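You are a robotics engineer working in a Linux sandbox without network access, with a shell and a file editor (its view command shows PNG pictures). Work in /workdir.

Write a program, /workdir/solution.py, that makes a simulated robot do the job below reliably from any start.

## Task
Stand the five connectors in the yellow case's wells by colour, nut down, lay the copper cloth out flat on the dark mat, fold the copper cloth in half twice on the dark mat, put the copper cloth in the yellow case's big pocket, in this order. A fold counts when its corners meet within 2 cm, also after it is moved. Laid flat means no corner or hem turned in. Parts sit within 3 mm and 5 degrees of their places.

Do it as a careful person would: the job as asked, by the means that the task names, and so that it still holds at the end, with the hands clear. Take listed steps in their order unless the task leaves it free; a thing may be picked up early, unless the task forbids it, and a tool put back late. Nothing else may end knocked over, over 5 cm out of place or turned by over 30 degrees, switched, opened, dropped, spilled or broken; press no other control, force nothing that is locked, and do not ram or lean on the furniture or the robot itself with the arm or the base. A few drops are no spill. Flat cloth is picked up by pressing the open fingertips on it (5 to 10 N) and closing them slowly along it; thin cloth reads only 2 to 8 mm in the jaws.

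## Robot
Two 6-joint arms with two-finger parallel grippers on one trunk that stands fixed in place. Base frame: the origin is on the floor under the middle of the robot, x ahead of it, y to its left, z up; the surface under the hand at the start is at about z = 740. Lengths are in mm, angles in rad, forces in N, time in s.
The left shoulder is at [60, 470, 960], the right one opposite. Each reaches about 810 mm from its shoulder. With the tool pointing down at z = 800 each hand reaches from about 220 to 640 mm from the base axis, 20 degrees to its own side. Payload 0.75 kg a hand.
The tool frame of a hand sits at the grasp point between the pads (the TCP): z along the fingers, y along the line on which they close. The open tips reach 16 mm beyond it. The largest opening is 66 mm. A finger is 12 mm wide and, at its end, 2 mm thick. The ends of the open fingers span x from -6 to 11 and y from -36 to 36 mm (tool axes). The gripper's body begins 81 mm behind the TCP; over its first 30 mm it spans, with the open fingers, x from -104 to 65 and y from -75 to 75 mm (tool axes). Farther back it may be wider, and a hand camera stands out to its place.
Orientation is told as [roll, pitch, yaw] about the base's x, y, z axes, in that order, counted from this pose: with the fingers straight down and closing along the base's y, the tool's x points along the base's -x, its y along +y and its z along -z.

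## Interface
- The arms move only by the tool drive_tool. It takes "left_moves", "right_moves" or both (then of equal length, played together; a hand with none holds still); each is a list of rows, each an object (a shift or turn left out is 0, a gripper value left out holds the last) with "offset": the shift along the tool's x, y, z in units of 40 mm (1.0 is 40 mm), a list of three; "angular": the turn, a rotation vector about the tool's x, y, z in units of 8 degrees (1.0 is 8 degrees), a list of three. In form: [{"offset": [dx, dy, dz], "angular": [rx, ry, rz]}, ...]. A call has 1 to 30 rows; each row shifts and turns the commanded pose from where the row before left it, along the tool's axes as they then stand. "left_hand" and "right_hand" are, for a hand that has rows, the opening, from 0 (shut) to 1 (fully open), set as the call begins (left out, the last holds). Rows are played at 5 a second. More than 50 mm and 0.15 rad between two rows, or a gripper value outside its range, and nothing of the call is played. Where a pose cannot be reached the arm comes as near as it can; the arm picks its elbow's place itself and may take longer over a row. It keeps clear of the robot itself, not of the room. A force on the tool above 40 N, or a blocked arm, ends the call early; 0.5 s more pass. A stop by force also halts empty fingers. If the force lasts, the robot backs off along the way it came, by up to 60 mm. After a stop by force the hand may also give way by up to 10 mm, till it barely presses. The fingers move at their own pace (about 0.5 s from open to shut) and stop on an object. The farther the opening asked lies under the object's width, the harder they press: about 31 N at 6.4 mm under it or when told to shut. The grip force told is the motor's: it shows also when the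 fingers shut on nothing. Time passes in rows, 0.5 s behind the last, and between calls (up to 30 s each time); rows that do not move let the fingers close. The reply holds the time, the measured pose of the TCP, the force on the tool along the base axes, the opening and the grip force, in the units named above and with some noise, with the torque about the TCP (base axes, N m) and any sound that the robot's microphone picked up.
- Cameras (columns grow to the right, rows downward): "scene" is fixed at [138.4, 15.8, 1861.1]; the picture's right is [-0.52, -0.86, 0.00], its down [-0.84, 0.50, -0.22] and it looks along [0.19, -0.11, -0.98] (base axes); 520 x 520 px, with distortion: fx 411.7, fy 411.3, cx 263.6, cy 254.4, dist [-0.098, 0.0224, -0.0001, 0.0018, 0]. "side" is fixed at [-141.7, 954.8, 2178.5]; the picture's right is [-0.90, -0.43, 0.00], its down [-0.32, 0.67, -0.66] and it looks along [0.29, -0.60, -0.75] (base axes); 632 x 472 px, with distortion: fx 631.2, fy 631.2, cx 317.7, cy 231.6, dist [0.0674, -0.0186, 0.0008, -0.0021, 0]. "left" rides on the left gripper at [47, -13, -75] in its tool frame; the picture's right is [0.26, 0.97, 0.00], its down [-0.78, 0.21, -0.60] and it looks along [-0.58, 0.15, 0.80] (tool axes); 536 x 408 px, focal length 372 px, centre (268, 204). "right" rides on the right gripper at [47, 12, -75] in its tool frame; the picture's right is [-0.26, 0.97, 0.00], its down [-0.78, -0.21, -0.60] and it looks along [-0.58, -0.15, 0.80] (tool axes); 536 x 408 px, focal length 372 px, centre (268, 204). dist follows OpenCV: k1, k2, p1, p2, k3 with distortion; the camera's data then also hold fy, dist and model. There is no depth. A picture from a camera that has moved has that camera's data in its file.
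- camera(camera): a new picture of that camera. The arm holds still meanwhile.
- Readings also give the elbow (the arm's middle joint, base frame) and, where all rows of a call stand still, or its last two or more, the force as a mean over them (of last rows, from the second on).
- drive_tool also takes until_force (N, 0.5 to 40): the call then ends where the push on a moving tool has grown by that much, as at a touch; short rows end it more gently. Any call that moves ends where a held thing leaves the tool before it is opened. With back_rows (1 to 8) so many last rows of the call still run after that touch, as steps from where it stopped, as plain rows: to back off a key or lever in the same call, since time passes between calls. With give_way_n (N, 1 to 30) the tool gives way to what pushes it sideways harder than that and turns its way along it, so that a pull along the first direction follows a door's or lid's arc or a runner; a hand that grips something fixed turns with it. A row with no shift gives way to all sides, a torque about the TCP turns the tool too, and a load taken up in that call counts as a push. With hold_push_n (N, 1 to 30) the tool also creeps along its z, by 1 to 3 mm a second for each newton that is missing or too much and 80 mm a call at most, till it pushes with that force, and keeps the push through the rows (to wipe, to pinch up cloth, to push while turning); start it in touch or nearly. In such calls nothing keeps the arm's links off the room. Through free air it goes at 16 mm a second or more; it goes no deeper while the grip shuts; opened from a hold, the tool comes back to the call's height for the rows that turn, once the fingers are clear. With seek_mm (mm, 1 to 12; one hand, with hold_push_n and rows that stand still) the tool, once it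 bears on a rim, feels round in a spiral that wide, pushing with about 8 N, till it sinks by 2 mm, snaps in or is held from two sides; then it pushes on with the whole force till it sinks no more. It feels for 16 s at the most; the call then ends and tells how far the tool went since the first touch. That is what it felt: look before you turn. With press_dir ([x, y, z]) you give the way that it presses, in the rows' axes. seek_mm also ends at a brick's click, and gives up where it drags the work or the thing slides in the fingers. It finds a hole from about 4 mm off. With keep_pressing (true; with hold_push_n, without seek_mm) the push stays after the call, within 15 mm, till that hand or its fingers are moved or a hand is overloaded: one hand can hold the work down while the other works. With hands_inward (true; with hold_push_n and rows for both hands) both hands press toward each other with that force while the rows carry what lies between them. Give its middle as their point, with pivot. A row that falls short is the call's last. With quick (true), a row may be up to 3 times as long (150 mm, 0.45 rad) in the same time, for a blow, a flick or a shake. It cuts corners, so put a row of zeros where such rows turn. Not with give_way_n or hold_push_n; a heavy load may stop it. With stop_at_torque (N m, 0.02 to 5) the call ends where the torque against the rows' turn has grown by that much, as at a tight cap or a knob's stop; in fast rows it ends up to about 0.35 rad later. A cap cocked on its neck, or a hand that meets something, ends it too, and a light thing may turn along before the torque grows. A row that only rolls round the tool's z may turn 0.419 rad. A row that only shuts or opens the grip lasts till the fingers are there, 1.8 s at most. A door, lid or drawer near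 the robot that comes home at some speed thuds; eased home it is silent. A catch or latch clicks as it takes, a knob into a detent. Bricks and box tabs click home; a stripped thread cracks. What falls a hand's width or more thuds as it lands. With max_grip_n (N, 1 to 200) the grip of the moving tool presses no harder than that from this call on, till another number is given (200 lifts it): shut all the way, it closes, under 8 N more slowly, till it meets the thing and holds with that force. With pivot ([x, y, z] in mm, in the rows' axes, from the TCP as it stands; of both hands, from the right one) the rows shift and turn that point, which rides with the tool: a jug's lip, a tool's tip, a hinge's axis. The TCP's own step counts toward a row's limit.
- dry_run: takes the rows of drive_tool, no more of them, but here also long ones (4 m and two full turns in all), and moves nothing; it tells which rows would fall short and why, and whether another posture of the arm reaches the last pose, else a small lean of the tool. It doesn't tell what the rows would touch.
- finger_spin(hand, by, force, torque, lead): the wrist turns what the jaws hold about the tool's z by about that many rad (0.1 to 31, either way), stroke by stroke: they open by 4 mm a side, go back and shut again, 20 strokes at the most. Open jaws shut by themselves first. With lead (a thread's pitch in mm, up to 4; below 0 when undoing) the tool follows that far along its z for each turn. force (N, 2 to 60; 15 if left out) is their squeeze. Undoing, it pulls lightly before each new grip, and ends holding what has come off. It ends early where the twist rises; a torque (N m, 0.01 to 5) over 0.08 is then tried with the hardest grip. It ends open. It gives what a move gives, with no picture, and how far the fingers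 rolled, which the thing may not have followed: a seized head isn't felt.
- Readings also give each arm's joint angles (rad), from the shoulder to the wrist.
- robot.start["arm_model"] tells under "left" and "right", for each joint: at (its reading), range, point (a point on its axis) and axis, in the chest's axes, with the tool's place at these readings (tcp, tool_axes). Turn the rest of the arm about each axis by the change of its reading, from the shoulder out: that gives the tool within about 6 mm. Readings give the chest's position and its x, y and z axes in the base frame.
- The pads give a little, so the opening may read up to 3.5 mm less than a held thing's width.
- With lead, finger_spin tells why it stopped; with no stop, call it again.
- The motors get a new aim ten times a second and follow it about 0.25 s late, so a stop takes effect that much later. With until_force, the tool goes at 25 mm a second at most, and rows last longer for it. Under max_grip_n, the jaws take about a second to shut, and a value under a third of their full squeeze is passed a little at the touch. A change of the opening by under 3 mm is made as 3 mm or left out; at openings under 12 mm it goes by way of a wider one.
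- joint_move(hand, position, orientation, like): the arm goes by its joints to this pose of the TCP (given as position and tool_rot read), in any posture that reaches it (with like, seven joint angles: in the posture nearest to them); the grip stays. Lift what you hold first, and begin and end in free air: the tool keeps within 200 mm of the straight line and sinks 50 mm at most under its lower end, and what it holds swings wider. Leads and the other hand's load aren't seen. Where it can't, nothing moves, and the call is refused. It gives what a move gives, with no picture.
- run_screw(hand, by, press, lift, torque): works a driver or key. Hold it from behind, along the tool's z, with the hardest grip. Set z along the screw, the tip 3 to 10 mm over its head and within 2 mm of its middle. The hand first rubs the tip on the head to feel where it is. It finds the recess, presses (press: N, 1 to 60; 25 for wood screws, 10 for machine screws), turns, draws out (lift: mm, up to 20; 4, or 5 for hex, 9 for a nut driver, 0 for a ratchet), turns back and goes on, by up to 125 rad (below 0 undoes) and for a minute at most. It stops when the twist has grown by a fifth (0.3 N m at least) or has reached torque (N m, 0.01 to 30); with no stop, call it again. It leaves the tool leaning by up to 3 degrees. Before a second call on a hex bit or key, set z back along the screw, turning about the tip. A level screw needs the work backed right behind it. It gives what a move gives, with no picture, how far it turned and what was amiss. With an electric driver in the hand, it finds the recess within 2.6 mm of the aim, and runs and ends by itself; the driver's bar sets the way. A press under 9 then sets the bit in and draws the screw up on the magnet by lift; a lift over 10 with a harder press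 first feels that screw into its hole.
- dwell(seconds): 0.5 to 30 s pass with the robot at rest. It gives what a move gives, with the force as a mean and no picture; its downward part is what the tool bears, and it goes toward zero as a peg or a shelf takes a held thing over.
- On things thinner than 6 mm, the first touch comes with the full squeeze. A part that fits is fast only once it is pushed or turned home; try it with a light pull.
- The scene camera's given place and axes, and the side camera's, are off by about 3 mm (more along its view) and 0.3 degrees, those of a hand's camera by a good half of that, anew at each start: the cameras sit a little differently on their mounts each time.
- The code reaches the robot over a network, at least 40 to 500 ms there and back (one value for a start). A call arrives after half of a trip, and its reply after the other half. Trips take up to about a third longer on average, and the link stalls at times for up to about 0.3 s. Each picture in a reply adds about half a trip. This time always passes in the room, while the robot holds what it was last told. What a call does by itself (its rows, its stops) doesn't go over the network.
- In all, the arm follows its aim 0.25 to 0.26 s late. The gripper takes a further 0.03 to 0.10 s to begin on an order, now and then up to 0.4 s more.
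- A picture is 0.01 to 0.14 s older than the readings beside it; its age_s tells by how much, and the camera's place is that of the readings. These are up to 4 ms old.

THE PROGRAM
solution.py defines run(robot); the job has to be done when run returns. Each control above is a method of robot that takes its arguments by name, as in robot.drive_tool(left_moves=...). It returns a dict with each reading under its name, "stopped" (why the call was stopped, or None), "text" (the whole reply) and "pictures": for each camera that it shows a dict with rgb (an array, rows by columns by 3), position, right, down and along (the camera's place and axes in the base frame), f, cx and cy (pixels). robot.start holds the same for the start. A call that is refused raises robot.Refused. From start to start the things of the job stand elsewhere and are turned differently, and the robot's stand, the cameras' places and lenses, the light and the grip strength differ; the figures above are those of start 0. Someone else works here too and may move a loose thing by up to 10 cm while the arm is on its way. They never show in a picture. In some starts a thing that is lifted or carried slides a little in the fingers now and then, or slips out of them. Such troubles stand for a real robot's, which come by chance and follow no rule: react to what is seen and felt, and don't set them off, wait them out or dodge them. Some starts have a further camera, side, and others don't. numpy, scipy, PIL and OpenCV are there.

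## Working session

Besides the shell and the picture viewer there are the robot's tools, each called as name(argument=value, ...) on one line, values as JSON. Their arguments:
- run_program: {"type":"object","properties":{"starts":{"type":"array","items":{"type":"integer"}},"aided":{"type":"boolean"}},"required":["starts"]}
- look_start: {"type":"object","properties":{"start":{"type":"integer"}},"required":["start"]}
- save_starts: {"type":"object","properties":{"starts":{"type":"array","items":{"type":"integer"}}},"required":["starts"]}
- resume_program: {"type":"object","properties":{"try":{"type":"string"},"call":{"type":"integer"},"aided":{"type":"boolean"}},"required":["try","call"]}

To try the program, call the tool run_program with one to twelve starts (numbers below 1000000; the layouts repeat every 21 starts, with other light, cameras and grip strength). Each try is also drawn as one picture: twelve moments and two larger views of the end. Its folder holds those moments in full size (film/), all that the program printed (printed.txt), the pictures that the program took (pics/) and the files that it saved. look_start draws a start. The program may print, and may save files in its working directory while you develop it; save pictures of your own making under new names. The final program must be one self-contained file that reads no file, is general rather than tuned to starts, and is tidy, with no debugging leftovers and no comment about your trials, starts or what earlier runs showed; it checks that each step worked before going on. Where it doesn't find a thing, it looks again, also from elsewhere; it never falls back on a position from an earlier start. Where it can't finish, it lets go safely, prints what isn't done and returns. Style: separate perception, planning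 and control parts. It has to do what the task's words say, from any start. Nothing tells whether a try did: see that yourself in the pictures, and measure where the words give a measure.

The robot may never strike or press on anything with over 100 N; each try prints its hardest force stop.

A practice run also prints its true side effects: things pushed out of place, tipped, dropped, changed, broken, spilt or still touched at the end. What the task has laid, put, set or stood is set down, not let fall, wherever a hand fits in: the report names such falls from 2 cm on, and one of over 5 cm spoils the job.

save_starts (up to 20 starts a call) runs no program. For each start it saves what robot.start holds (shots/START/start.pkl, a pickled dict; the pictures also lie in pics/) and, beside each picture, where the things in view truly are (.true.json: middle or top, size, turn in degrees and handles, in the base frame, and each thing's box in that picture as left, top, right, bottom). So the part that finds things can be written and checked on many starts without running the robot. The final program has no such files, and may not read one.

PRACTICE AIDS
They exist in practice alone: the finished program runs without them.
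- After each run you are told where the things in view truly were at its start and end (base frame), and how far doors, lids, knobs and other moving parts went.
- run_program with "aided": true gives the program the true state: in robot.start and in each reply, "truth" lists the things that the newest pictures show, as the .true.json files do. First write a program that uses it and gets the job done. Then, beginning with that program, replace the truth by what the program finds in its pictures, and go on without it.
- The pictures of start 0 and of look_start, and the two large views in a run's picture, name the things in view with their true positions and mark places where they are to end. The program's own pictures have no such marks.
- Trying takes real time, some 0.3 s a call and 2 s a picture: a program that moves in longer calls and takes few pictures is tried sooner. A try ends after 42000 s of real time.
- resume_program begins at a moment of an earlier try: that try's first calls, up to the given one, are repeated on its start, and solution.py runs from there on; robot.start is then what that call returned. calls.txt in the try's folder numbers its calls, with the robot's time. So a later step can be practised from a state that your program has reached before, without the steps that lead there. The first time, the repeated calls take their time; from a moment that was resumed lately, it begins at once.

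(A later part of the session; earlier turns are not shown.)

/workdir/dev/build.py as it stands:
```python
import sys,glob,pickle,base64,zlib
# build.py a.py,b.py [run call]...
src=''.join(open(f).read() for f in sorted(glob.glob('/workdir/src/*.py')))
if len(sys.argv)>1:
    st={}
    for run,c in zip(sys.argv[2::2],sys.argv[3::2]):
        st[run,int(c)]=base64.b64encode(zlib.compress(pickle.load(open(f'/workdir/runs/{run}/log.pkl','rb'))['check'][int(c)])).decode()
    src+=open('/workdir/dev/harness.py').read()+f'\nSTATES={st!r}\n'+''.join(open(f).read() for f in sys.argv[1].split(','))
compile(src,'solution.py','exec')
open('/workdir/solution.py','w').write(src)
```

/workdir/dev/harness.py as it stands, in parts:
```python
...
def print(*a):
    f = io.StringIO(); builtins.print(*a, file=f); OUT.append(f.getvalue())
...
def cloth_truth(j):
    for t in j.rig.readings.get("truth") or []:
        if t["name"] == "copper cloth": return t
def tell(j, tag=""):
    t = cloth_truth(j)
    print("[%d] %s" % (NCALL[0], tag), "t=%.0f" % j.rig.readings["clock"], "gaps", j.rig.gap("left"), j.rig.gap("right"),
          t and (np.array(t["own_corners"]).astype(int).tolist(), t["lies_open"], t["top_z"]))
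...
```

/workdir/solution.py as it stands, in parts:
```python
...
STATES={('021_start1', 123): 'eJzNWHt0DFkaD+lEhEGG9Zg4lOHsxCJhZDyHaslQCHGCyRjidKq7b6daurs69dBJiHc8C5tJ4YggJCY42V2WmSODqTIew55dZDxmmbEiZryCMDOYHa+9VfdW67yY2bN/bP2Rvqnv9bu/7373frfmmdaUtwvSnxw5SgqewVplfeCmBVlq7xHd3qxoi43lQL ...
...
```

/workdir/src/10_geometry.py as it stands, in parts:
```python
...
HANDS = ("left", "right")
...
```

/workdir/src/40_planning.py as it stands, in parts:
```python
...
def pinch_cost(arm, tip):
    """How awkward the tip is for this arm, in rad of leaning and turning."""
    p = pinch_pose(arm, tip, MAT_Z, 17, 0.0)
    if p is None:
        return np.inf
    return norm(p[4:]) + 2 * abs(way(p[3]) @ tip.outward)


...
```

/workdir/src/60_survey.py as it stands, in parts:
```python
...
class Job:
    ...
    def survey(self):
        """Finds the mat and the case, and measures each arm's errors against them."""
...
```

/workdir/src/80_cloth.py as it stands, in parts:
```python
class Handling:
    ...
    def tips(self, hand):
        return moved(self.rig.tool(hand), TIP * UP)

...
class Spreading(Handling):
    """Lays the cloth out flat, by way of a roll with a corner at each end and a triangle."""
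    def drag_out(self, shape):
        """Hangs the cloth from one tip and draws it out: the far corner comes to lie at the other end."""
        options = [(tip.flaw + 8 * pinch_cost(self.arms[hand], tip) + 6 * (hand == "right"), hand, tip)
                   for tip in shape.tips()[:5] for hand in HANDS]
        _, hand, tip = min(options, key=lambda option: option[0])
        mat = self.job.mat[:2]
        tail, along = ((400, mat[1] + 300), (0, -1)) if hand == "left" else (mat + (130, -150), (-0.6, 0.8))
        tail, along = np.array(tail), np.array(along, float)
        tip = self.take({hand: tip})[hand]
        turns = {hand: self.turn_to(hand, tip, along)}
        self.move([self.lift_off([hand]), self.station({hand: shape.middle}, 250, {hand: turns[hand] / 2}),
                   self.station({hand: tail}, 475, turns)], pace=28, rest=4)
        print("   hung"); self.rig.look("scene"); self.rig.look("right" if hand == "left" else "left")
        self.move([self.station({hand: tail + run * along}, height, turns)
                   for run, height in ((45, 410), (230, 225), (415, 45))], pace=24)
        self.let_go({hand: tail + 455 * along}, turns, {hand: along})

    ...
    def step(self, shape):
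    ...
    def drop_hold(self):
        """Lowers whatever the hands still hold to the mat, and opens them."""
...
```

```bash
cd /workdir; cat dev/c2.py; cat dev/e9.py; cat dev/e10.py; cat runs/023_start1/log.txt | tail -30
```

```text
TABLE=Plan((150,-620),(760,600),1.5)
def mask_of(v):
    f=v.chroma[...,0]-.45*v.chroma[...,1]
    m=(v.sample(f,v.project(at_height(TABLE.xy,743)))>.16).astype(np.uint8)
    m=cv2.morphologyEx(m,cv2.MORPH_OPEN,np.ones((3,3)))
    n,lab,st,_=cv2.connectedComponentsWithStats(m); return lab==1+st[1:,4].argmax()
def bis(m,c):
    p=TABLE.xy[m]; p=p[norm(p-c)<35]; return unit(p.mean(0)-c)
def surface(job,xy): return support_z(xy,job.mat,job.case)
def corners(job):
    T={t['name']:t for t in job.rig.readings['truth']}
    return np.array(T['copper cloth']['own_corners'])[:,:2]+job.mat[:2]-np.array(T['dark mat'].get('centre',T['dark mat'].get('top')))[:2]
def tip_pose(arm,xy,z,yaw,lean=(0,0),line=None,most=1.2,spare=12,quiet=False):
    out=way(arm.bearing(xy))
    if line is not None: out=way(line)*(1 if way(line)@out>=0 else -1)
    for k in np.arange(0,most,0.03):
        p=by_tips(pose(xy,z,yaw,np.array(lean)+out*k))
        wrist=p[:3]-arm.hand_length*frame_of(p)[:3,2]-arm.errors[6:9]
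        if norm(wrist-arm.shoulder)<arm.span-spare and arm.joints_for(p) is not None: return p
    if not quiet: print('UNREACHABLE',xy,z,yaw/DEG,lean)
def tips(job,hand): return moved(job.rig.tool(hand),TIP*UP)
def down(job,hand): return (job.rig.tool(hand)[:3,:3].T@-UP).tolist()
def pinch_pose(job,hand,xy,closing,z=None):
    A=job.rig.arms[hand]; b=A.bearing(xy); rel=wrap(closing+np.pi/2-b,np.pi)
    for k in np.arange(0,1.01,.05):
        yaw=b+rel*(1-k); g=tip_pose(A,xy,surface(job,xy) if z is None else z,yaw,line=yaw,most=.65,quiet=True)
        if g is not None: return g
def pinch(job,spots,gap=30,push=9,pic=True,grip=200,z=None):
    """spots: hand->(xy,closing)"""
    rig=job.rig; G={h:pinch_pose(job,h,*s,z=z) for h,s in spots.items()}; H=list(G)
    rig.glide({h:[(rig.pose(h)+raised(G[h],200))/2,raised(G[h],60)] for h in H},gaps={h:gap for h in H},pace=45,max_grip_n=grip)
    rig.descend(G,[28,10])
    rig.still(H,5,hold_push_n=push); off={h:(rig.pose(h)-G[h])[:3] for h in H}
    if pic: [rig.look(h) for h in H]
    t=rig.readings['clock']; rig.still(H,6,gaps={h:0 for h in H},hold_push_n=push); t=rig.readings['clock']-t
    a={h:(rig.gap(h),rig.readings[h+'_grip_force']) for h in H}
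    rig.still(H,2,gaps={h:0 for h in H})
    for h in H: print('[%d] pinch'%NCALL[0],h,'yaw %.0f lean %.0f'%(G[h][3]/DEG,norm(G[h][4:])/DEG),off[h],'t %.1f'%t,'GAP',a[h],rig.gap(h),rig.readings[h+'_grip_force'])
    if pic: [rig.look(h) for h in H]
    return G
def show(job,tag):
    job.park(*HANDS); v=job.rig.look('scene'); tell(job,tag); return v
def peek(job,tag,*cams):
    for c in cams: job.rig.look(c)
    job.rig.look('scene'); tell(job,tag)
def arc(job,starts,ends,yaws,peak,leans,zend):
    """starts/ends: hand->xy"""
    rig=job.rig; P={}
    for h in starts:
        a,b=starts[h],ends[h]; P[h]=[]
        for s,u in ((.04,.2),(.25,.72),(.5,1),(.75,.75),(.92,.3),(1,0)):
            P[h].append(tip_pose(rig.arms[h],a+(b-a)*s,742+u*peak+(zend-742)*s,yaws[h],np.array(leans[h])*s))
    return P
def grab(job,spots,gap=46,e=17,push=10,tilt=1.5,pic=False):
    """spots: hand->(edge point, outward)"""
    rig=job.rig; G={}; H=list(spots)
    for h,(p,n) in spots.items():
        g=pinch_pose(job,h,p-e*n,heading(n)); t=frame_of(g)[:3,2]*TIP+g[:3]; c=way(g[3]+np.pi/2); c=c*np.sign(c@n)
        G[h]=by_tips(pose(t,t[2],g[3],g[4:]-c*tilt*DEG))
    rig.glide({h:[(rig.pose(h)+raised(G[h],200))/2 if norm(rig.pose(h)[:2]-G[h][:2])>100 else raised(G[h],70),raised(G[h],55)] for h in H},gaps={h:gap for h in H},pace=45,max_grip_n=25)
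    rig.descend(G,[25,10])
    rig.still(H,5,hold_push_n=push)
    info={h:'yaw %.0f lean %.0f e %.1f dz %.1f'%(G[h][3]/DEG,norm(G[h][4:])/DEG,(spots[h][0]-tips(job,h)[:2])@spots[h][1],rig.pose(h)[2]-G[h][2]) for h in H}
    if pic: [rig.look(h) for h in H]
    rig.still(H,5,gaps={h:0 for h in H},hold_push_n=push)
    print('[%d] grab'%NCALL[0],[(info[h],rig.gap(h),rig.readings[h+'_grip_force']) for h in H])
    if pic: [rig.look(h) for h in H]
    return G
def shift(p,xy,dz=0): return p+np.r_[xy,dz,0,0,0]
def release(job,G,outs,gap=30,sweep=26,pic=False):
    rig=job.rig; H=list(G)
    rig.still(H,2,gaps={h:gap for h in H})
    if pic: [rig.look(h) for h in H]
    rig.glide({h:[shift(G[h],outs[h]*sweep,1),shift(G[h],outs[h]*(sweep+6),45)] for h in H},pace=10,rest=1)
    if pic: [rig.look(h) for h in H]
def stroke(job,lines,push=3,lean=.35,gap=0,pace=12):
    """lines: hand->(from,to)"""
    rig=job.rig; H=list(lines); A={};B={}
    for h,(a,b) in lines.items():
        arm=rig.arms[h]; d=unit(np.subtract(b,a)); br=arm.bearing(a); yaw=br+wrap(heading(d)+np.pi/2-br,np.pi)
        A[h]=tip_pose(arm,a,744,yaw,d*lean); B[h]=tip_pose(arm,b,744,yaw,d*lean)
    rig.glide({h:[(rig.pose(h)+raised(A[h],200))/2 if norm(rig.pose(h)[:2]-A[h][:2])>150 else raised(A[h],55),raised(A[h],50)] for h in H},gaps={h:gap for h in H},pace=45)
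    rig.descend(A,[22,8]); rig.still(H,4,hold_push_n=push)
    dz={h:rig.pose(h)[2]-A[h][2] for h in H}
    rig.glide({h:[raised(B[h],dz[h])] for h in H},pace=pace,hold_push_n=push,rest=1)
    print('[%d] stroke'%NCALL[0],[(h,'%.1f'%dz[h],(rig.pose(h)-B[h])[:3],rig.force(h)) for h in H])
    rig.glide({h:[raised(B[h],55)] for h in H},pace=25,rest=1)
    for h in H: rig.look(h)
def go(job,S,**o):
    return job.rig.glide({h:[s[h] for s in S] for h in S[0]},**o)
def extreme(M,d):
    p=TABLE.xy[M]; s=p@d; return p[s>s.max()-2].mean(0)+d
def fold(job,G,A,B,turns,leans,peak,zend):
    rig=job.rig
    def st(s,z): return {h:tip_pose(rig.arms[h],A[h]+(B[h]-A[h])*s,742+z,G[h][3]+turns[h]*min(1,s*1.2),np.array(leans[h])*s) for h in G}
    go(job,[{h:raised(G[h],18) for h in G},st(.2,peak*.65),st(.5,peak)],pace=20); peek(job,'peak')
    go(job,[st(.75,peak*.68),st(.94,zend+24),st(.99,zend+10)],pace=16); E=st(1,zend); rig.descend(E,[0]); peek(job,'down',*G)
    return E
def trial(job,spots,gap,e,push,grip,tilts):
    """spots: hand->(edge point, outward)"""
    rig=job.rig; G={}
    for h,(p,n) in spots.items():
        g=pinch_pose(job,h,p-e*n,heading(n)); t=frame_of(g)[:3,2]*TIP+g[:3]
        G[h]=by_tips(pose(t,t[2],g[3],g[4:]-n*tilts[h]*DEG))
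    rig.glide({h:[raised(G[h],55)] for h in HANDS},gaps={h:gap for h in HANDS},pace=40,max_grip_n=grip)
    rig.descend(G,[25,9])
    rig.still(HANDS,5,hold_push_n=push); t=rig.readings['clock']
    info={h:'e %.1f dz %.1f tilt %.1f'%((spots[h][0]-tips(job,h)[:2])@spots[h][1],rig.pose(h)[2]-G[h][2],-rig.pose(h)[4:]@spots[h][1]/DEG) for h in HANDS}
    rig.still(HANDS,6,gaps={h:0 for h in HANDS},hold_push_n=push)
    print('[%d]'%NCALL[0],'gap %d push %d grip %d'%(gap,push,grip),'t %.1f'%(rig.readings['clock']-t),[(info[h],rig.gap(h),rig.readings[h+'_grip_force']) for h in HANDS])
    for h in HANDS: rig.look(h)
    rig.glide({h:[raised(G[h],6)+np.r_[spots[h][1]*e*.6,0,0,0,0]] for h in HANDS},pace=10)
    rig.still(HANDS,2,gaps={h:gap for h in HANDS}); rig.glide({h:[raised(G[h],55)] for h in HANDS})
    for h in HANDS: rig.look(h)
def experiment(job):
    rig=job.rig; v=show(job,'start'); C=corners(job); M=mask_of(v)
    def side(h,x):
        p=TABLE.xy[M]; p=p[np.abs(p[:,0]-x)<1]; s=1 if h=='left' else -1
        return p[(s*p[:,1]).argmax()],np.array([0.,s])
    S={'left':(C[0],unit([1,1])),'right':(C[1],unit([1,-1]))}
    rig.glide({h:[pose(S[h][0]-(30,0),950,rig.arms[h].bearing(S[h][0]))] for h in HANDS},pace=45)
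    trial(job,S,46,17,10,25,{'left':0,'right':2})
    trial(job,{h:side(h,455) for h in HANDS},40,14,10,25,{'left':2,'right':0})
    trial(job,{h:side(h,385) for h in HANDS},56,21,14,25,{'left':0,'right':2})
    show(job,'end')
def experiment(job):
    rig=job.rig; job.park(*HANDS); first=True; data=[]
    for h,y in (('right',-200),('left',130)):
        rig.glide({h:[pose((330,y),900,rig.arms[h].bearing((330,y)))]},pace=45)
        for yaw in ((0,45,90,135) if h=='right' else (0,-90)):
          for lean in ((0,0),(20,0),(35,0),(-20,0)):
            for z in ((742,772) if lean==(0,0) else (742,)):
                P=[by_tips(pose((x,y),z,yaw*DEG,np.array(lean)*DEG)) for x in np.arange(360,200,-6.)]
                P=[raised(P[0],60)]+P
                r=rig.robot.dry_run(**rig.moves({h:rig.rows(h,P,rig.aims[h],np.inf)}))
                if first: print({k:v for k,v in r.items() if k!='pictures'}); first=False
                import re
                rows=[int(k) for k in re.findall(r'row (\d+)[^;]*body',r['text'])]
                print(h,yaw,lean,z,'x fails at',(360-6*(min(rows)-2)) if rows else None,r['text'][:110] if not rows else '')
        job.park(h)
resumed ('021_start1', 123) 250.6 250.8
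[125] start t=252 gaps 30.0 29.8 ([[271, 132, 753], [263, -182, 749], [534, -184, 743], [552, 136, 743]], 0.92, 773.0)
{'left': array([566.51, 141.51]), 'right': array([ 553.16, -166.21])} {'left': array([270.58, 133.92]), 'right': array([ 268.73, -184.21])}
[130] grab [('yaw -45 lean 5 e 14.5 dz 3.1', 2.8, 32.1), ('yaw 45 lean 2 e 15.0 dz 0.2', 5.0, 23.7)]
[132] peak t=268 gaps 2.8 4.4 ([[286, 137, 752], [269, -173, 749], [410, -190, 854], [417, 125, 858]], 0.48, 871.0)
[137] down t=273 gaps 2.8 4.4 ([[287, 138, 752], [268, -173, 749], [300, -195, 754], [292, 122, 757]], 0.38, 776.0)
[145] fold1 t=289 gaps 29.8 30.4 ([[285, 140, 750], [267, -174, 744], [284, -202, 770], [292, 104, 749]], 0.4, 776.0)
[ 335.25 -188.  ] [335.25 137.5 ]
[151] grab [('yaw 0 lean 3 e 21.5 dz 0.8', 2.2, 28.3)]
[154] peak t=305 gaps 29.8 2.0 ([[289, 140, 750], [243, -93, 789], [299, -84, 874], [293, 104, 749]], 0.29, 881.0)
[158] down t=310 gaps 29.8 2.0 ([[289, 140, 750], [247, 27, 743], [271, 133, 760], [294, 106, 748]], 0.24, 782.0)
unreachable row right [333.61 123.42 773.38   0.     0.12   0.24]
unreachable row right [333.42 131.64 776.42   0.     0.12   0.24]
unreachable row right [333.42 132.84 785.22   0.     0.12   0.24]
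unreachable row right [333.42 134.04 794.02   0.     0.12   0.24]
unreachable row right [333.42 135.24 802.82   0.     0.12   0.24]
unreachable row right [333.42 136.44 811.62   0.     0.12   0.24]
unreachable row right [333.42 137.64 820.42   0.     0.12   0.24]
  [161] text: ['right hand out of reach, approached as far as the arm can: row 2 (row 2: joint 2 at its end (1 is at the shoulder); short by 4.0 mm and 0.0 rad)']
unreachable row right [331.91 118.92 849.71   0.01   0.11   0.24]
unreachable row right [331.91 118.92 889.85   0.01   0.11   0.24]
unreachable row right [331.91 118.92 930.     0.01   0.11   0.24]
  [163] text: ['right hand out of reach, approached as far as the arm can: row 3 (row 3: joint 2 at its end (1 is at the shoulder); short by 32.0 mm and 0.0 rad)']
[164] fold2 t=315 gaps 29.8 30.0 ([[289, 140, 750], [247, 27, 743], [268, 135, 745], [294, 106, 746]], 0.26, 778.0)
```

```bash
cd /workdir; python3 - <<'E'
import re
s=open('src/80_cloth.py').read()
s=s.replace('''        options = [(tip.flaw + 8 * pinch_cost(self.arms[hand], tip) + 6 * (hand == "right"), hand, tip)
                   for tip in shape.tips()[:5] for hand in HANDS]''','''        options = [(tip.flaw + 8 * pinch_cost(self.arms[hand], tip) + 6 * (hand == "right") + 0.06 * tip.xy[0], hand, tip)
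                   for tip in shape.tips()[:5] for hand in HANDS]''')
open('src/80_cloth.py','w').write(s)
E
cat > dev/e11.py <<'E'
def experiment(job):
    if not STATES: job.survey()
    print('mat',job.mat,'case',job.case)
    S=Spreading(job); out=[]
    for k in range(6):
        shape=S.shape(); tell(job,'state'); t=cloth_truth(job); out.append('%d:%.2f'%(NCALL[0],t['lies_open'] if t else -1))
        if k==5 or (t and t['lies_open']>0.965): break
        try: S.step(shape)
        except Setback as e:
            print('SETBACK',e); out.append('S'); S.drop_hold()
    builtins.print(*out)
E
cd dev; python3 build.py e11.py
```

```text
(no output)
```

run_program(starts=[0,1,2,3,4,5,6,7,8,9,10,11], aided=true)

```text
start 0: the program ran to its end; ended at 368 s after 146 calls; force stops 0; side effects: none; picture: runs/024_start0/film.png
truly, at the start (base frame, mm): red attenuator middle [313.0, -580.0, 768.0], turned -94.0 degrees; orange attenuator middle [222.0, -409.0, 768.0], turned -172.0 degrees; blue attenuator middle [226.0, -301.0, 768.0], turned -99.0 degrees; white finned load middle [253.0, -523.0, 769.0], turned -159.0 degrees; green stub aerial middle [259.0, -344.0, 780.0], turned -52.0 degrees; copper cloth middle [429.0, 304.0, 762.0], its own corners [[524.0, 330.0, 741.0], [429.0, 302.0, 741.0], [327.0, 242.0, 741.0], [506.0, 333.0, 760.0]], 19% lying open; dark mat top [430.0, -30.0, 742.0], turned -90.0 degrees; yellow case's big pocket top [465.0, -375.0, 744.0], turned -90.0 degrees; yellow case middle [435.0, -375.0, 757.0], turned -90.0 degrees; leaflet middle [777.0, 18.0, 873.0], turned -97.0 degrees
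truly, at the end (base frame, mm): red attenuator middle [313.0, -580.0, 768.0], turned -94.0 degrees; orange attenuator middle [222.0, -409.0, 768.0], turned -172.0 degrees; blue attenuator middle [226.0, -301.0, 768.0], turned -99.0 degrees; white finned load middle [253.0, -523.0, 769.0], turned -159.0 degrees; green stub aerial middle [259.0, -344.0, 780.0], turned -52.0 degrees; copper cloth middle [386.0, -50.0, 746.0], its own corners [[278.0, 146.0, 754.0], [555.0, 56.0, 753.0], [499.0, -246.0, 741.0], [273.0, -152.0, 743.0]], 84% lying open; dark mat top [430.0, -30.0, 742.0], turned -90.0 degrees; yellow case's big pocket top [465.0, -376.0, 744.0], turned -90.0 degrees
38:0.19 S 54:0.38 71:0.49 96:0.47 121:0.54 146:0.84

start 1: the program ran to its end; ended at 333 s after 148 calls; force stops 1, the hardest at 41 N; side effects: none; picture: runs/024_start1/film.png
truly, at the start (base frame, mm): red attenuator middle [255.0, -479.0, 768.0], turned -88.0 degrees; orange attenuator middle [253.0, -360.0, 768.0], turned -36.0 degrees; blue attenuator middle [227.0, -282.0, 768.0], turned -95.0 degrees; white finned load middle [350.0, -569.0, 769.0], turned 108.0 degrees; green stub aerial middle [292.0, -560.0, 780.0], turned -145.0 degrees; copper cloth middle [443.0, 336.0, 757.0], its own corners [[533.0, 379.0, 741.0], [437.0, 352.0, 741.0], [334.0, 273.0, 741.0], [510.0, 322.0, 741.0]], 21% lying open; dark mat top [430.0, -30.0, 742.0], turned -90.0 degrees; yellow case's big pocket top [465.0, -375.0, 744.0], turned -90.0 degrees; yellow case middle [435.0, -375.0, 757.0], turned -90.0 degrees
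truly, at the end (base frame, mm): red attenuator middle [255.0, -479.0, 768.0], turned -88.0 degrees; orange attenuator middle [253.0, -360.0, 768.0], turned -36.0 degrees; blue attenuator middle [227.0, -282.0, 768.0], turned -95.0 degrees; white finned load middle [350.0, -569.0, 769.0], turned 108.0 degrees; green stub aerial middle [292.0, -560.0, 780.0], turned -145.0 degrees; copper cloth middle [407.0, 9.0, 746.0], its own corners [[561.0, 170.0, 757.0], [562.0, -130.0, 743.0], [263.0, -166.0, 751.0], [290.0, 126.0, 743.0]], 89% lying open; dark mat top [430.0, -30.0, 742.0], turned -90.0 degrees; yellow case's big pocket top [465.0, -380.0, 744.0], turned -91.0 degrees
38:0.21 S 54:0.35 71:0.42 96:0.40 121:0.46 S 148:0.89

start 2: the program ran to its end; ended at 299 s after 138 calls; force stops 0; side effects: none; picture: runs/024_start2/film.png
truly, at the start (base frame, mm): red attenuator middle [251.0, -373.0, 768.0], turned -73.0 degrees; orange attenuator middle [253.0, -451.0, 768.0], turned -97.0 degrees; blue attenuator middle [244.0, -270.0, 768.0], turned -95.0 degrees; white finned load middle [333.0, -562.0, 769.0], turned 32.0 degrees; green stub aerial middle [237.0, -318.0, 780.0], turned 74.0 degrees; copper cloth middle [402.0, 297.0, 759.0], its own corners [[458.0, 384.0, 741.0], [398.0, 311.0, 741.0], [334.0, 197.0, 741.0], [466.0, 361.0, 741.0]], 23% lying open; dark mat top [430.0, -30.0, 742.0], turned -90.0 degrees; yellow case's big pocket top [465.0, -375.0, 744.0], turned -90.0 degrees; yellow case middle [435.0, -375.0, 757.0], turned -90.0 degrees; leaflet middle [789.0, 22.0, 873.0], turned -94.0 degrees
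truly, at the end (base frame, mm): red attenuator middle [251.0, -373.0, 768.0], turned -73.0 degrees; orange attenuator middle [253.0, -451.0, 768.0], turned -97.0 degrees; blue attenuator middle [244.0, -270.0, 768.0], turned -95.0 degrees; white finned load middle [333.0, -562.0, 769.0], turned 32.0 degrees; green stub aerial middle [237.0, -318.0, 780.0], turned 74.0 degrees; copper cloth middle [407.0, -5.0, 746.0], its own corners [[555.0, 160.0, 743.0], [255.0, 108.0, 751.0], [271.0, -190.0, 746.0], [570.0, -128.0, 743.0]], 87% lying open; dark mat top [430.0, -30.0, 742.0], turned -90.0 degrees; yellow case's big pocket top [464.0, -382.0, 744.0], turned -92.0 degrees
38:0.23 S 54:0.35 71:0.37 88:0.50 113:0.50 138:0.87

start 3: the program ran to its end; ended at 240 s after 119 calls; force stops 0; side effects: none; picture: runs/024_start3/film.png
truly, at the start (base frame, mm): red attenuator middle [417.0, -635.0, 768.0], turned -1.0 degrees; orange attenuator middle [291.0, -512.0, 768.0], turned -87.0 degrees; blue attenuator middle [296.0, -447.0, 768.0], turned 178.0 degrees; white finned load middle [381.0, -587.0, 769.0], turned -72.0 degrees; green stub aerial middle [304.0, -318.0, 780.0], turned 170.0 degrees; copper cloth middle [471.0, 295.0, 761.0], its own corners [[546.0, 360.0, 749.0], [461.0, 302.0, 741.0], [380.0, 218.0, 741.0], [530.0, 288.0, 752.0]], 17% lying open; dark mat top [480.0, -80.0, 742.0], turned -90.0 degrees; yellow case's big pocket top [515.0, -425.0, 744.0], turned -90.0 degrees; yellow case middle [485.0, -425.0, 757.0], turned -90.0 degrees
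truly, at the end (base frame, mm): red attenuator middle [417.0, -635.0, 768.0], turned -1.0 degrees; orange attenuator middle [291.0, -512.0, 768.0], turned -87.0 degrees; blue attenuator middle [296.0, -447.0, 768.0], turned 178.0 degrees; white finned load middle [381.0, -587.0, 769.0], turned -72.0 degrees; green stub aerial middle [304.0, -318.0, 780.0], turned 170.0 degrees; copper cloth middle [513.0, -43.0, 751.0], its own corners [[523.0, -258.0, 775.0], [490.0, 23.0, 743.0], [535.0, 177.0, 755.0], [381.0, -59.0, 752.0]], 37% lying open; dark mat top [480.0, -80.0, 742.0], turned -90.0 degrees; yellow case's big pocket top [515.0, -426.0, 744.0], turned -90.0 degrees
38:0.17 S 54:0.31 S 70:0.42 S 86:0.37 S 102:0.37 119:0.37

start 4: the program ran to its end; ended at 272 s after 128 calls; force stops 1, the hardest at 40 N; side effects: none; picture: runs/024_start4/film.png
truly, at the start (base frame, mm): red attenuator middle [281.0, -480.0, 768.0], turned -136.0 degrees; orange attenuator middle [445.0, -532.0, 768.0], turned -56.0 degrees; blue attenuator middle [289.0, -280.0, 768.0], turned -80.0 degrees; white finned load middle [378.0, -529.0, 769.0], turned -111.0 degrees; green stub aerial middle [286.0, -369.0, 780.0], turned -108.0 degrees; copper cloth middle [451.0, 274.0, 759.0], its own corners [[503.0, 358.0, 750.0], [448.0, 287.0, 741.0], [364.0, 184.0, 741.0], [534.0, 336.0, 741.0]], 24% lying open; dark mat top [480.0, -30.0, 742.0], turned -90.0 degrees; yellow case's big pocket top [515.0, -375.0, 744.0], turned -90.0 degrees; yellow case middle [485.0, -375.0, 757.0], turned -90.0 degrees
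truly, at the end (base frame, mm): red attenuator middle [281.0, -480.0, 768.0], turned -136.0 degrees; orange attenuator middle [445.0, -532.0, 768.0], turned -56.0 degrees; blue attenuator middle [289.0, -280.0, 768.0], turned -80.0 degrees; white finned load middle [378.0, -529.0, 769.0], turned -111.0 degrees; green stub aerial middle [286.0, -369.0, 780.0], turned -108.0 degrees; copper cloth middle [407.0, -83.0, 755.0], its own corners [[418.0, -9.0, 749.0], [482.0, -15.0, 755.0], [345.0, 23.0, 743.0], [526.0, -82.0, 744.0]], 24% lying open; dark mat top [480.0, -30.0, 742.0], turned -90.0 degrees; yellow case's big pocket top [509.0, -391.0, 744.0], turned -93.0 degrees
38:0.24 S 54:0.38 71:0.44 96:0.43 S 112:0.29 S 128:0.24

start 5: the program ran to its end; ended at 333 s after 154 calls; force stops 0; side effects: none; picture: runs/024_start5/film.png
truly, at the start (base frame, mm): red attenuator middle [241.0, -361.0, 768.0], turned -16.0 degrees; orange attenuator middle [259.0, -409.0, 768.0], turned -100.0 degrees; blue attenuator middle [241.0, -274.0, 768.0], turned -85.0 degrees; white finned load middle [241.0, -494.0, 769.0], turned 85.0 degrees; green stub aerial middle [238.0, -315.0, 780.0], turned -85.0 degrees; copper cloth middle [439.0, 307.0, 761.0], its own corners [[519.0, 359.0, 741.0], [435.0, 323.0, 741.0], [351.0, 230.0, 741.0], [489.0, 298.0, 741.0]], 19% lying open; dark mat top [430.0, -30.0, 742.0], turned -90.0 degrees; yellow case's big pocket top [465.0, -375.0, 744.0], turned -90.0 degrees; yellow case middle [435.0, -375.0, 757.0], turned -90.0 degrees; leaflet middle [751.0, -135.0, 873.0], turned -89.0 degrees
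truly, at the end (base frame, mm): red attenuator middle [241.0, -361.0, 768.0], turned -16.0 degrees; orange attenuator middle [259.0, -409.0, 768.0], turned -100.0 degrees; blue attenuator middle [241.0, -274.0, 768.0], turned -85.0 degrees; white finned load middle [241.0, -494.0, 769.0], turned 85.0 degrees; green stub aerial middle [238.0, -315.0, 780.0], turned -85.0 degrees; copper cloth middle [413.0, -12.0, 745.0], its own corners [[556.0, 164.0, 743.0], [562.0, -131.0, 743.0], [273.0, -190.0, 759.0], [254.0, 111.0, 748.0]], 91% lying open; dark mat top [430.0, -30.0, 742.0], turned -90.0 degrees; yellow case's big pocket top [465.0, -376.0, 744.0], turned -90.0 degrees
38:0.19 S 62:0.35 79:0.46 104:0.44 129:0.50 154:0.91

start 6: the program ran to its end; ended at 320 s after 146 calls; force stops 0; side effects: none; picture: runs/024_start6/film.png
truly, at the start (base frame, mm): red attenuator middle [363.0, -630.0, 768.0], turned 31.0 degrees; orange attenuator middle [332.0, -526.0, 768.0], turned -166.0 degrees; blue attenuator middle [253.0, -270.0, 768.0], turned -111.0 degrees; white finned load middle [235.0, -417.0, 769.0], turned 37.0 degrees; green stub aerial middle [257.0, -331.0, 780.0], turned -91.0 degrees; copper cloth middle [365.0, 285.0, 761.0], its own corners [[471.0, 327.0, 760.0], [373.0, 290.0, 741.0], [246.0, 245.0, 741.0], [435.0, 310.0, 766.0]], 21% lying open; dark mat top [430.0, -30.0, 742.0], turned -90.0 degrees; yellow case's big pocket top [465.0, -375.0, 744.0], turned -90.0 degrees; yellow case middle [435.0, -375.0, 757.0], turned -90.0 degrees
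truly, at the end (base frame, mm): red attenuator middle [363.0, -630.0, 768.0], turned 31.0 degrees; orange attenuator middle [332.0, -526.0, 768.0], turned -166.0 degrees; blue attenuator middle [253.0, -270.0, 768.0], turned -111.0 degrees; white finned load middle [235.0, -417.0, 769.0], turned 37.0 degrees; green stub aerial middle [257.0, -331.0, 780.0], turned -91.0 degrees; copper cloth middle [404.0, 19.0, 745.0], its own corners [[540.0, 203.0, 744.0], [570.0, -106.0, 743.0], [266.0, -165.0, 743.0], [283.0, 128.0, 743.0]], 89% lying open; dark mat top [430.0, -30.0, 742.0], turned -90.0 degrees; yellow case's big pocket top [465.0, -375.0, 744.0], turned -90.0 degrees
38:0.21 S 54:0.38 71:0.44 96:0.40 121:0.47 146:0.89

start 7: the program ran to its end; ended at 255 s after 119 calls; force stops 0; side effects: none; picture: runs/024_start7/film.png
truly, at the start (base frame, mm): red attenuator middle [284.0, -481.0, 768.0], turned 99.0 degrees; orange attenuator middle [291.0, -554.0, 768.0], turned 72.0 degrees; blue attenuator middle [291.0, -317.0, 768.0], turned 33.0 degrees; white finned load middle [342.0, -613.0, 769.0], turned 69.0 degrees; green stub aerial middle [286.0, -374.0, 780.0], turned -111.0 degrees; copper cloth middle [446.0, 298.0, 762.0], its own corners [[521.0, 363.0, 744.0], [442.0, 302.0, 741.0], [377.0, 201.0, 741.0], [519.0, 336.0, 742.0]], 19% lying open; dark mat top [480.0, -80.0, 742.0], turned -90.0 degrees; yellow case's big pocket top [515.0, -425.0, 744.0], turned -90.0 degrees; yellow case middle [485.0, -425.0, 757.0], turned -90.0 degrees
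truly, at the end (base frame, mm): red attenuator middle [284.0, -481.0, 768.0], turned 99.0 degrees; orange attenuator middle [291.0, -554.0, 768.0], turned 72.0 degrees; blue attenuator middle [291.0, -317.0, 768.0], turned 33.0 degrees; white finned load middle [342.0, -613.0, 769.0], turned 69.0 degrees; green stub aerial middle [286.0, -374.0, 780.0], turned -111.0 degrees; copper cloth middle [504.0, -125.0, 755.0], its own corners [[614.0, -85.0, 743.0], [396.0, -82.0, 746.0], [497.0, -281.0, 748.0], [394.0, -80.0, 761.0]], 34% lying open; dark mat top [480.0, -80.0, 742.0], turned -90.0 degrees; yellow case's big pocket top [515.0, -434.0, 744.0], turned -92.0 degrees; yellow case middle [484.0, -433.0, 757.0], turned -92.0 degrees
38:0.19 S 54:0.38 S 70:0.37 S 86:0.34 S 102:0.39 119:0.34

start 8: the program ran to its end; ended at 264 s after 118 calls; force stops 0; side effects: none; picture: runs/024_start8/film.png
truly, at the start (base frame, mm): red attenuator middle [316.0, -553.0, 768.0], turned 145.0 degrees; orange attenuator middle [228.0, -382.0, 768.0], turned -102.0 degrees; blue attenuator middle [251.0, -270.0, 768.0], turned -72.0 degrees; white finned load middle [248.0, -507.0, 769.0], turned -63.0 degrees; green stub aerial middle [252.0, -315.0, 780.0], turned -121.0 degrees; copper cloth middle [384.0, 288.0, 761.0], its own corners [[430.0, 375.0, 753.0], [382.0, 299.0, 741.0], [318.0, 186.0, 741.0], [440.0, 306.0, 748.0]], 20% lying open; dark mat top [430.0, -30.0, 742.0], turned -90.0 degrees; yellow case's big pocket top [465.0, -375.0, 744.0], turned -90.0 degrees; yellow case middle [435.0, -375.0, 757.0], turned -90.0 degrees
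truly, at the end (base frame, mm): red attenuator middle [316.0, -553.0, 768.0], turned 145.0 degrees; orange attenuator middle [228.0, -382.0, 768.0], turned -102.0 degrees; blue attenuator middle [251.0, -270.0, 768.0], turned -72.0 degrees; white finned load middle [248.0, -507.0, 769.0], turned -63.0 degrees; green stub aerial middle [252.0, -315.0, 780.0], turned -121.0 degrees; copper cloth middle [423.0, 37.0, 756.0], its own corners [[412.0, 150.0, 743.0], [348.0, 83.0, 763.0], [364.0, -162.0, 743.0], [408.0, 117.0, 769.0]], 32% lying open; dark mat top [430.0, -30.0, 742.0], turned -90.0 degrees; yellow case's big pocket top [465.0, -375.0, 744.0], turned -90.0 degrees
38:0.20 S 54:0.30 S 70:0.30 S 86:0.29 S 102:0.33 S 118:0.32

start 9: the program ran to its end; ended at 317 s after 138 calls; force stops 0; side effects: none; picture: runs/024_start9/film.png
truly, at the start (base frame, mm): red attenuator middle [290.0, -597.0, 768.0], turned -3.0 degrees; orange attenuator middle [230.0, -367.0, 768.0], turned 110.0 degrees; blue attenuator middle [242.0, -275.0, 768.0], turned -104.0 degrees; white finned load middle [339.0, -549.0, 769.0], turned -81.0 degrees; green stub aerial middle [232.0, -323.0, 780.0], turned -105.0 degrees; copper cloth middle [467.0, 310.0, 759.0], its own corners [[514.0, 401.0, 744.0], [465.0, 325.0, 741.0], [407.0, 205.0, 741.0], [538.0, 373.0, 741.0]], 23% lying open; dark mat top [430.0, -30.0, 742.0], turned -90.0 degrees; yellow case's big pocket top [465.0, -375.0, 744.0], turned -90.0 degrees; yellow case middle [435.0, -375.0, 757.0], turned -90.0 degrees
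truly, at the end (base frame, mm): red attenuator middle [290.0, -597.0, 768.0], turned -3.0 degrees; orange attenuator middle [230.0, -367.0, 768.0], turned 110.0 degrees; blue attenuator middle [242.0, -275.0, 768.0], turned -104.0 degrees; white finned load middle [339.0, -549.0, 769.0], turned -81.0 degrees; green stub aerial middle [232.0, -323.0, 780.0], turned -105.0 degrees; copper cloth middle [409.0, -28.0, 744.0], its own corners [[269.0, 125.0, 744.0], [560.0, 115.0, 754.0], [562.0, -191.0, 748.0], [272.0, -190.0, 749.0]], 93% lying open; dark mat top [430.0, -30.0, 742.0], turned -90.0 degrees; yellow case's big pocket top [464.0, -379.0, 744.0], turned -91.0 degrees
38:0.23 S 54:0.45 71:0.50 96:0.48 121:0.72 138:0.93

start 10: the program ran to its end; ended at 314 s after 148 calls; force stops 0; side effects: none; picture: runs/024_start10/film.png
truly, at the start (base frame, mm): red attenuator middle [260.0, -393.0, 768.0], turned -94.0 degrees; orange attenuator middle [312.0, -530.0, 768.0], turned 177.0 degrees; blue attenuator middle [239.0, -267.0, 768.0], turned -89.0 degrees; white finned load middle [295.0, -594.0, 769.0], turned 68.0 degrees; green stub aerial middle [258.0, -348.0, 780.0], turned -85.0 degrees; copper cloth middle [457.0, 287.0, 759.0], its own corners [[514.0, 366.0, 754.0], [463.0, 298.0, 741.0], [391.0, 175.0, 743.0], [511.0, 325.0, 747.0]], 21% lying open; dark mat top [430.0, -30.0, 742.0], turned -90.0 degrees; yellow case's big pocket top [465.0, -375.0, 744.0], turned -90.0 degrees; yellow case middle [435.0, -375.0, 757.0], turned -90.0 degrees
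truly, at the end (base frame, mm): red attenuator middle [260.0, -393.0, 768.0], turned -94.0 degrees; orange attenuator middle [312.0, -530.0, 768.0], turned 177.0 degrees; blue attenuator middle [239.0, -267.0, 768.0], turned -89.0 degrees; white finned load middle [295.0, -594.0, 769.0], turned 68.0 degrees; green stub aerial middle [258.0, -348.0, 780.0], turned -85.0 degrees; copper cloth middle [409.0, -19.0, 745.0], its own corners [[559.0, 156.0, 750.0], [560.0, -144.0, 743.0], [267.0, -196.0, 751.0], [276.0, 78.0, 747.0]], 93% lying open; dark mat top [430.0, -30.0, 742.0], turned -90.0 degrees; yellow case's big pocket top [465.0, -375.0, 744.0], turned -90.0 degrees
38:0.21 S 54:0.36 71:0.51 96:0.48 S 123:0.61 148:0.93

start 11: the program ran to its end; ended at 373 s after 146 calls; force stops 0; side effects: none; picture: runs/024_start11/film.png
truly, at the start (base frame, mm): red attenuator middle [337.0, -535.0, 768.0], turned -47.0 degrees; orange attenuator middle [242.0, -434.0, 768.0], turned 10.0 degrees; blue attenuator middle [241.0, -276.0, 768.0], turned -82.0 degrees; white finned load middle [252.0, -501.0, 769.0], turned -94.0 degrees; green stub aerial middle [251.0, -336.0, 780.0], turned -102.0 degrees; copper cloth middle [482.0, 247.0, 759.0], its own corners [[527.0, 341.0, 746.0], [482.0, 265.0, 741.0], [417.0, 141.0, 743.0], [543.0, 295.0, 741.0]], 22% lying open; dark mat top [430.0, -30.0, 742.0], turned -90.0 degrees; yellow case's big pocket top [465.0, -375.0, 744.0], turned -90.0 degrees; yellow case middle [435.0, -375.0, 757.0], turned -90.0 degrees
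truly, at the end (base frame, mm): red attenuator middle [337.0, -535.0, 768.0], turned -47.0 degrees; orange attenuator middle [242.0, -434.0, 768.0], turned 10.0 degrees; blue attenuator middle [241.0, -276.0, 768.0], turned -82.0 degrees; white finned load middle [252.0, -501.0, 769.0], turned -94.0 degrees; green stub aerial middle [251.0, -336.0, 780.0], turned -102.0 degrees; copper cloth middle [399.0, -24.0, 749.0], its own corners [[570.0, 125.0, 743.0], [511.0, -133.0, 743.0], [311.0, -193.0, 745.0], [267.0, 106.0, 743.0]], 73% lying open; dark mat top [430.0, -30.0, 742.0], turned -90.0 degrees; yellow case's big pocket top [465.0, -377.0, 744.0], turned -90.0 degrees
38:0.22 S 54:0.33 71:0.53 96:0.48 121:0.49 146:0.73
```

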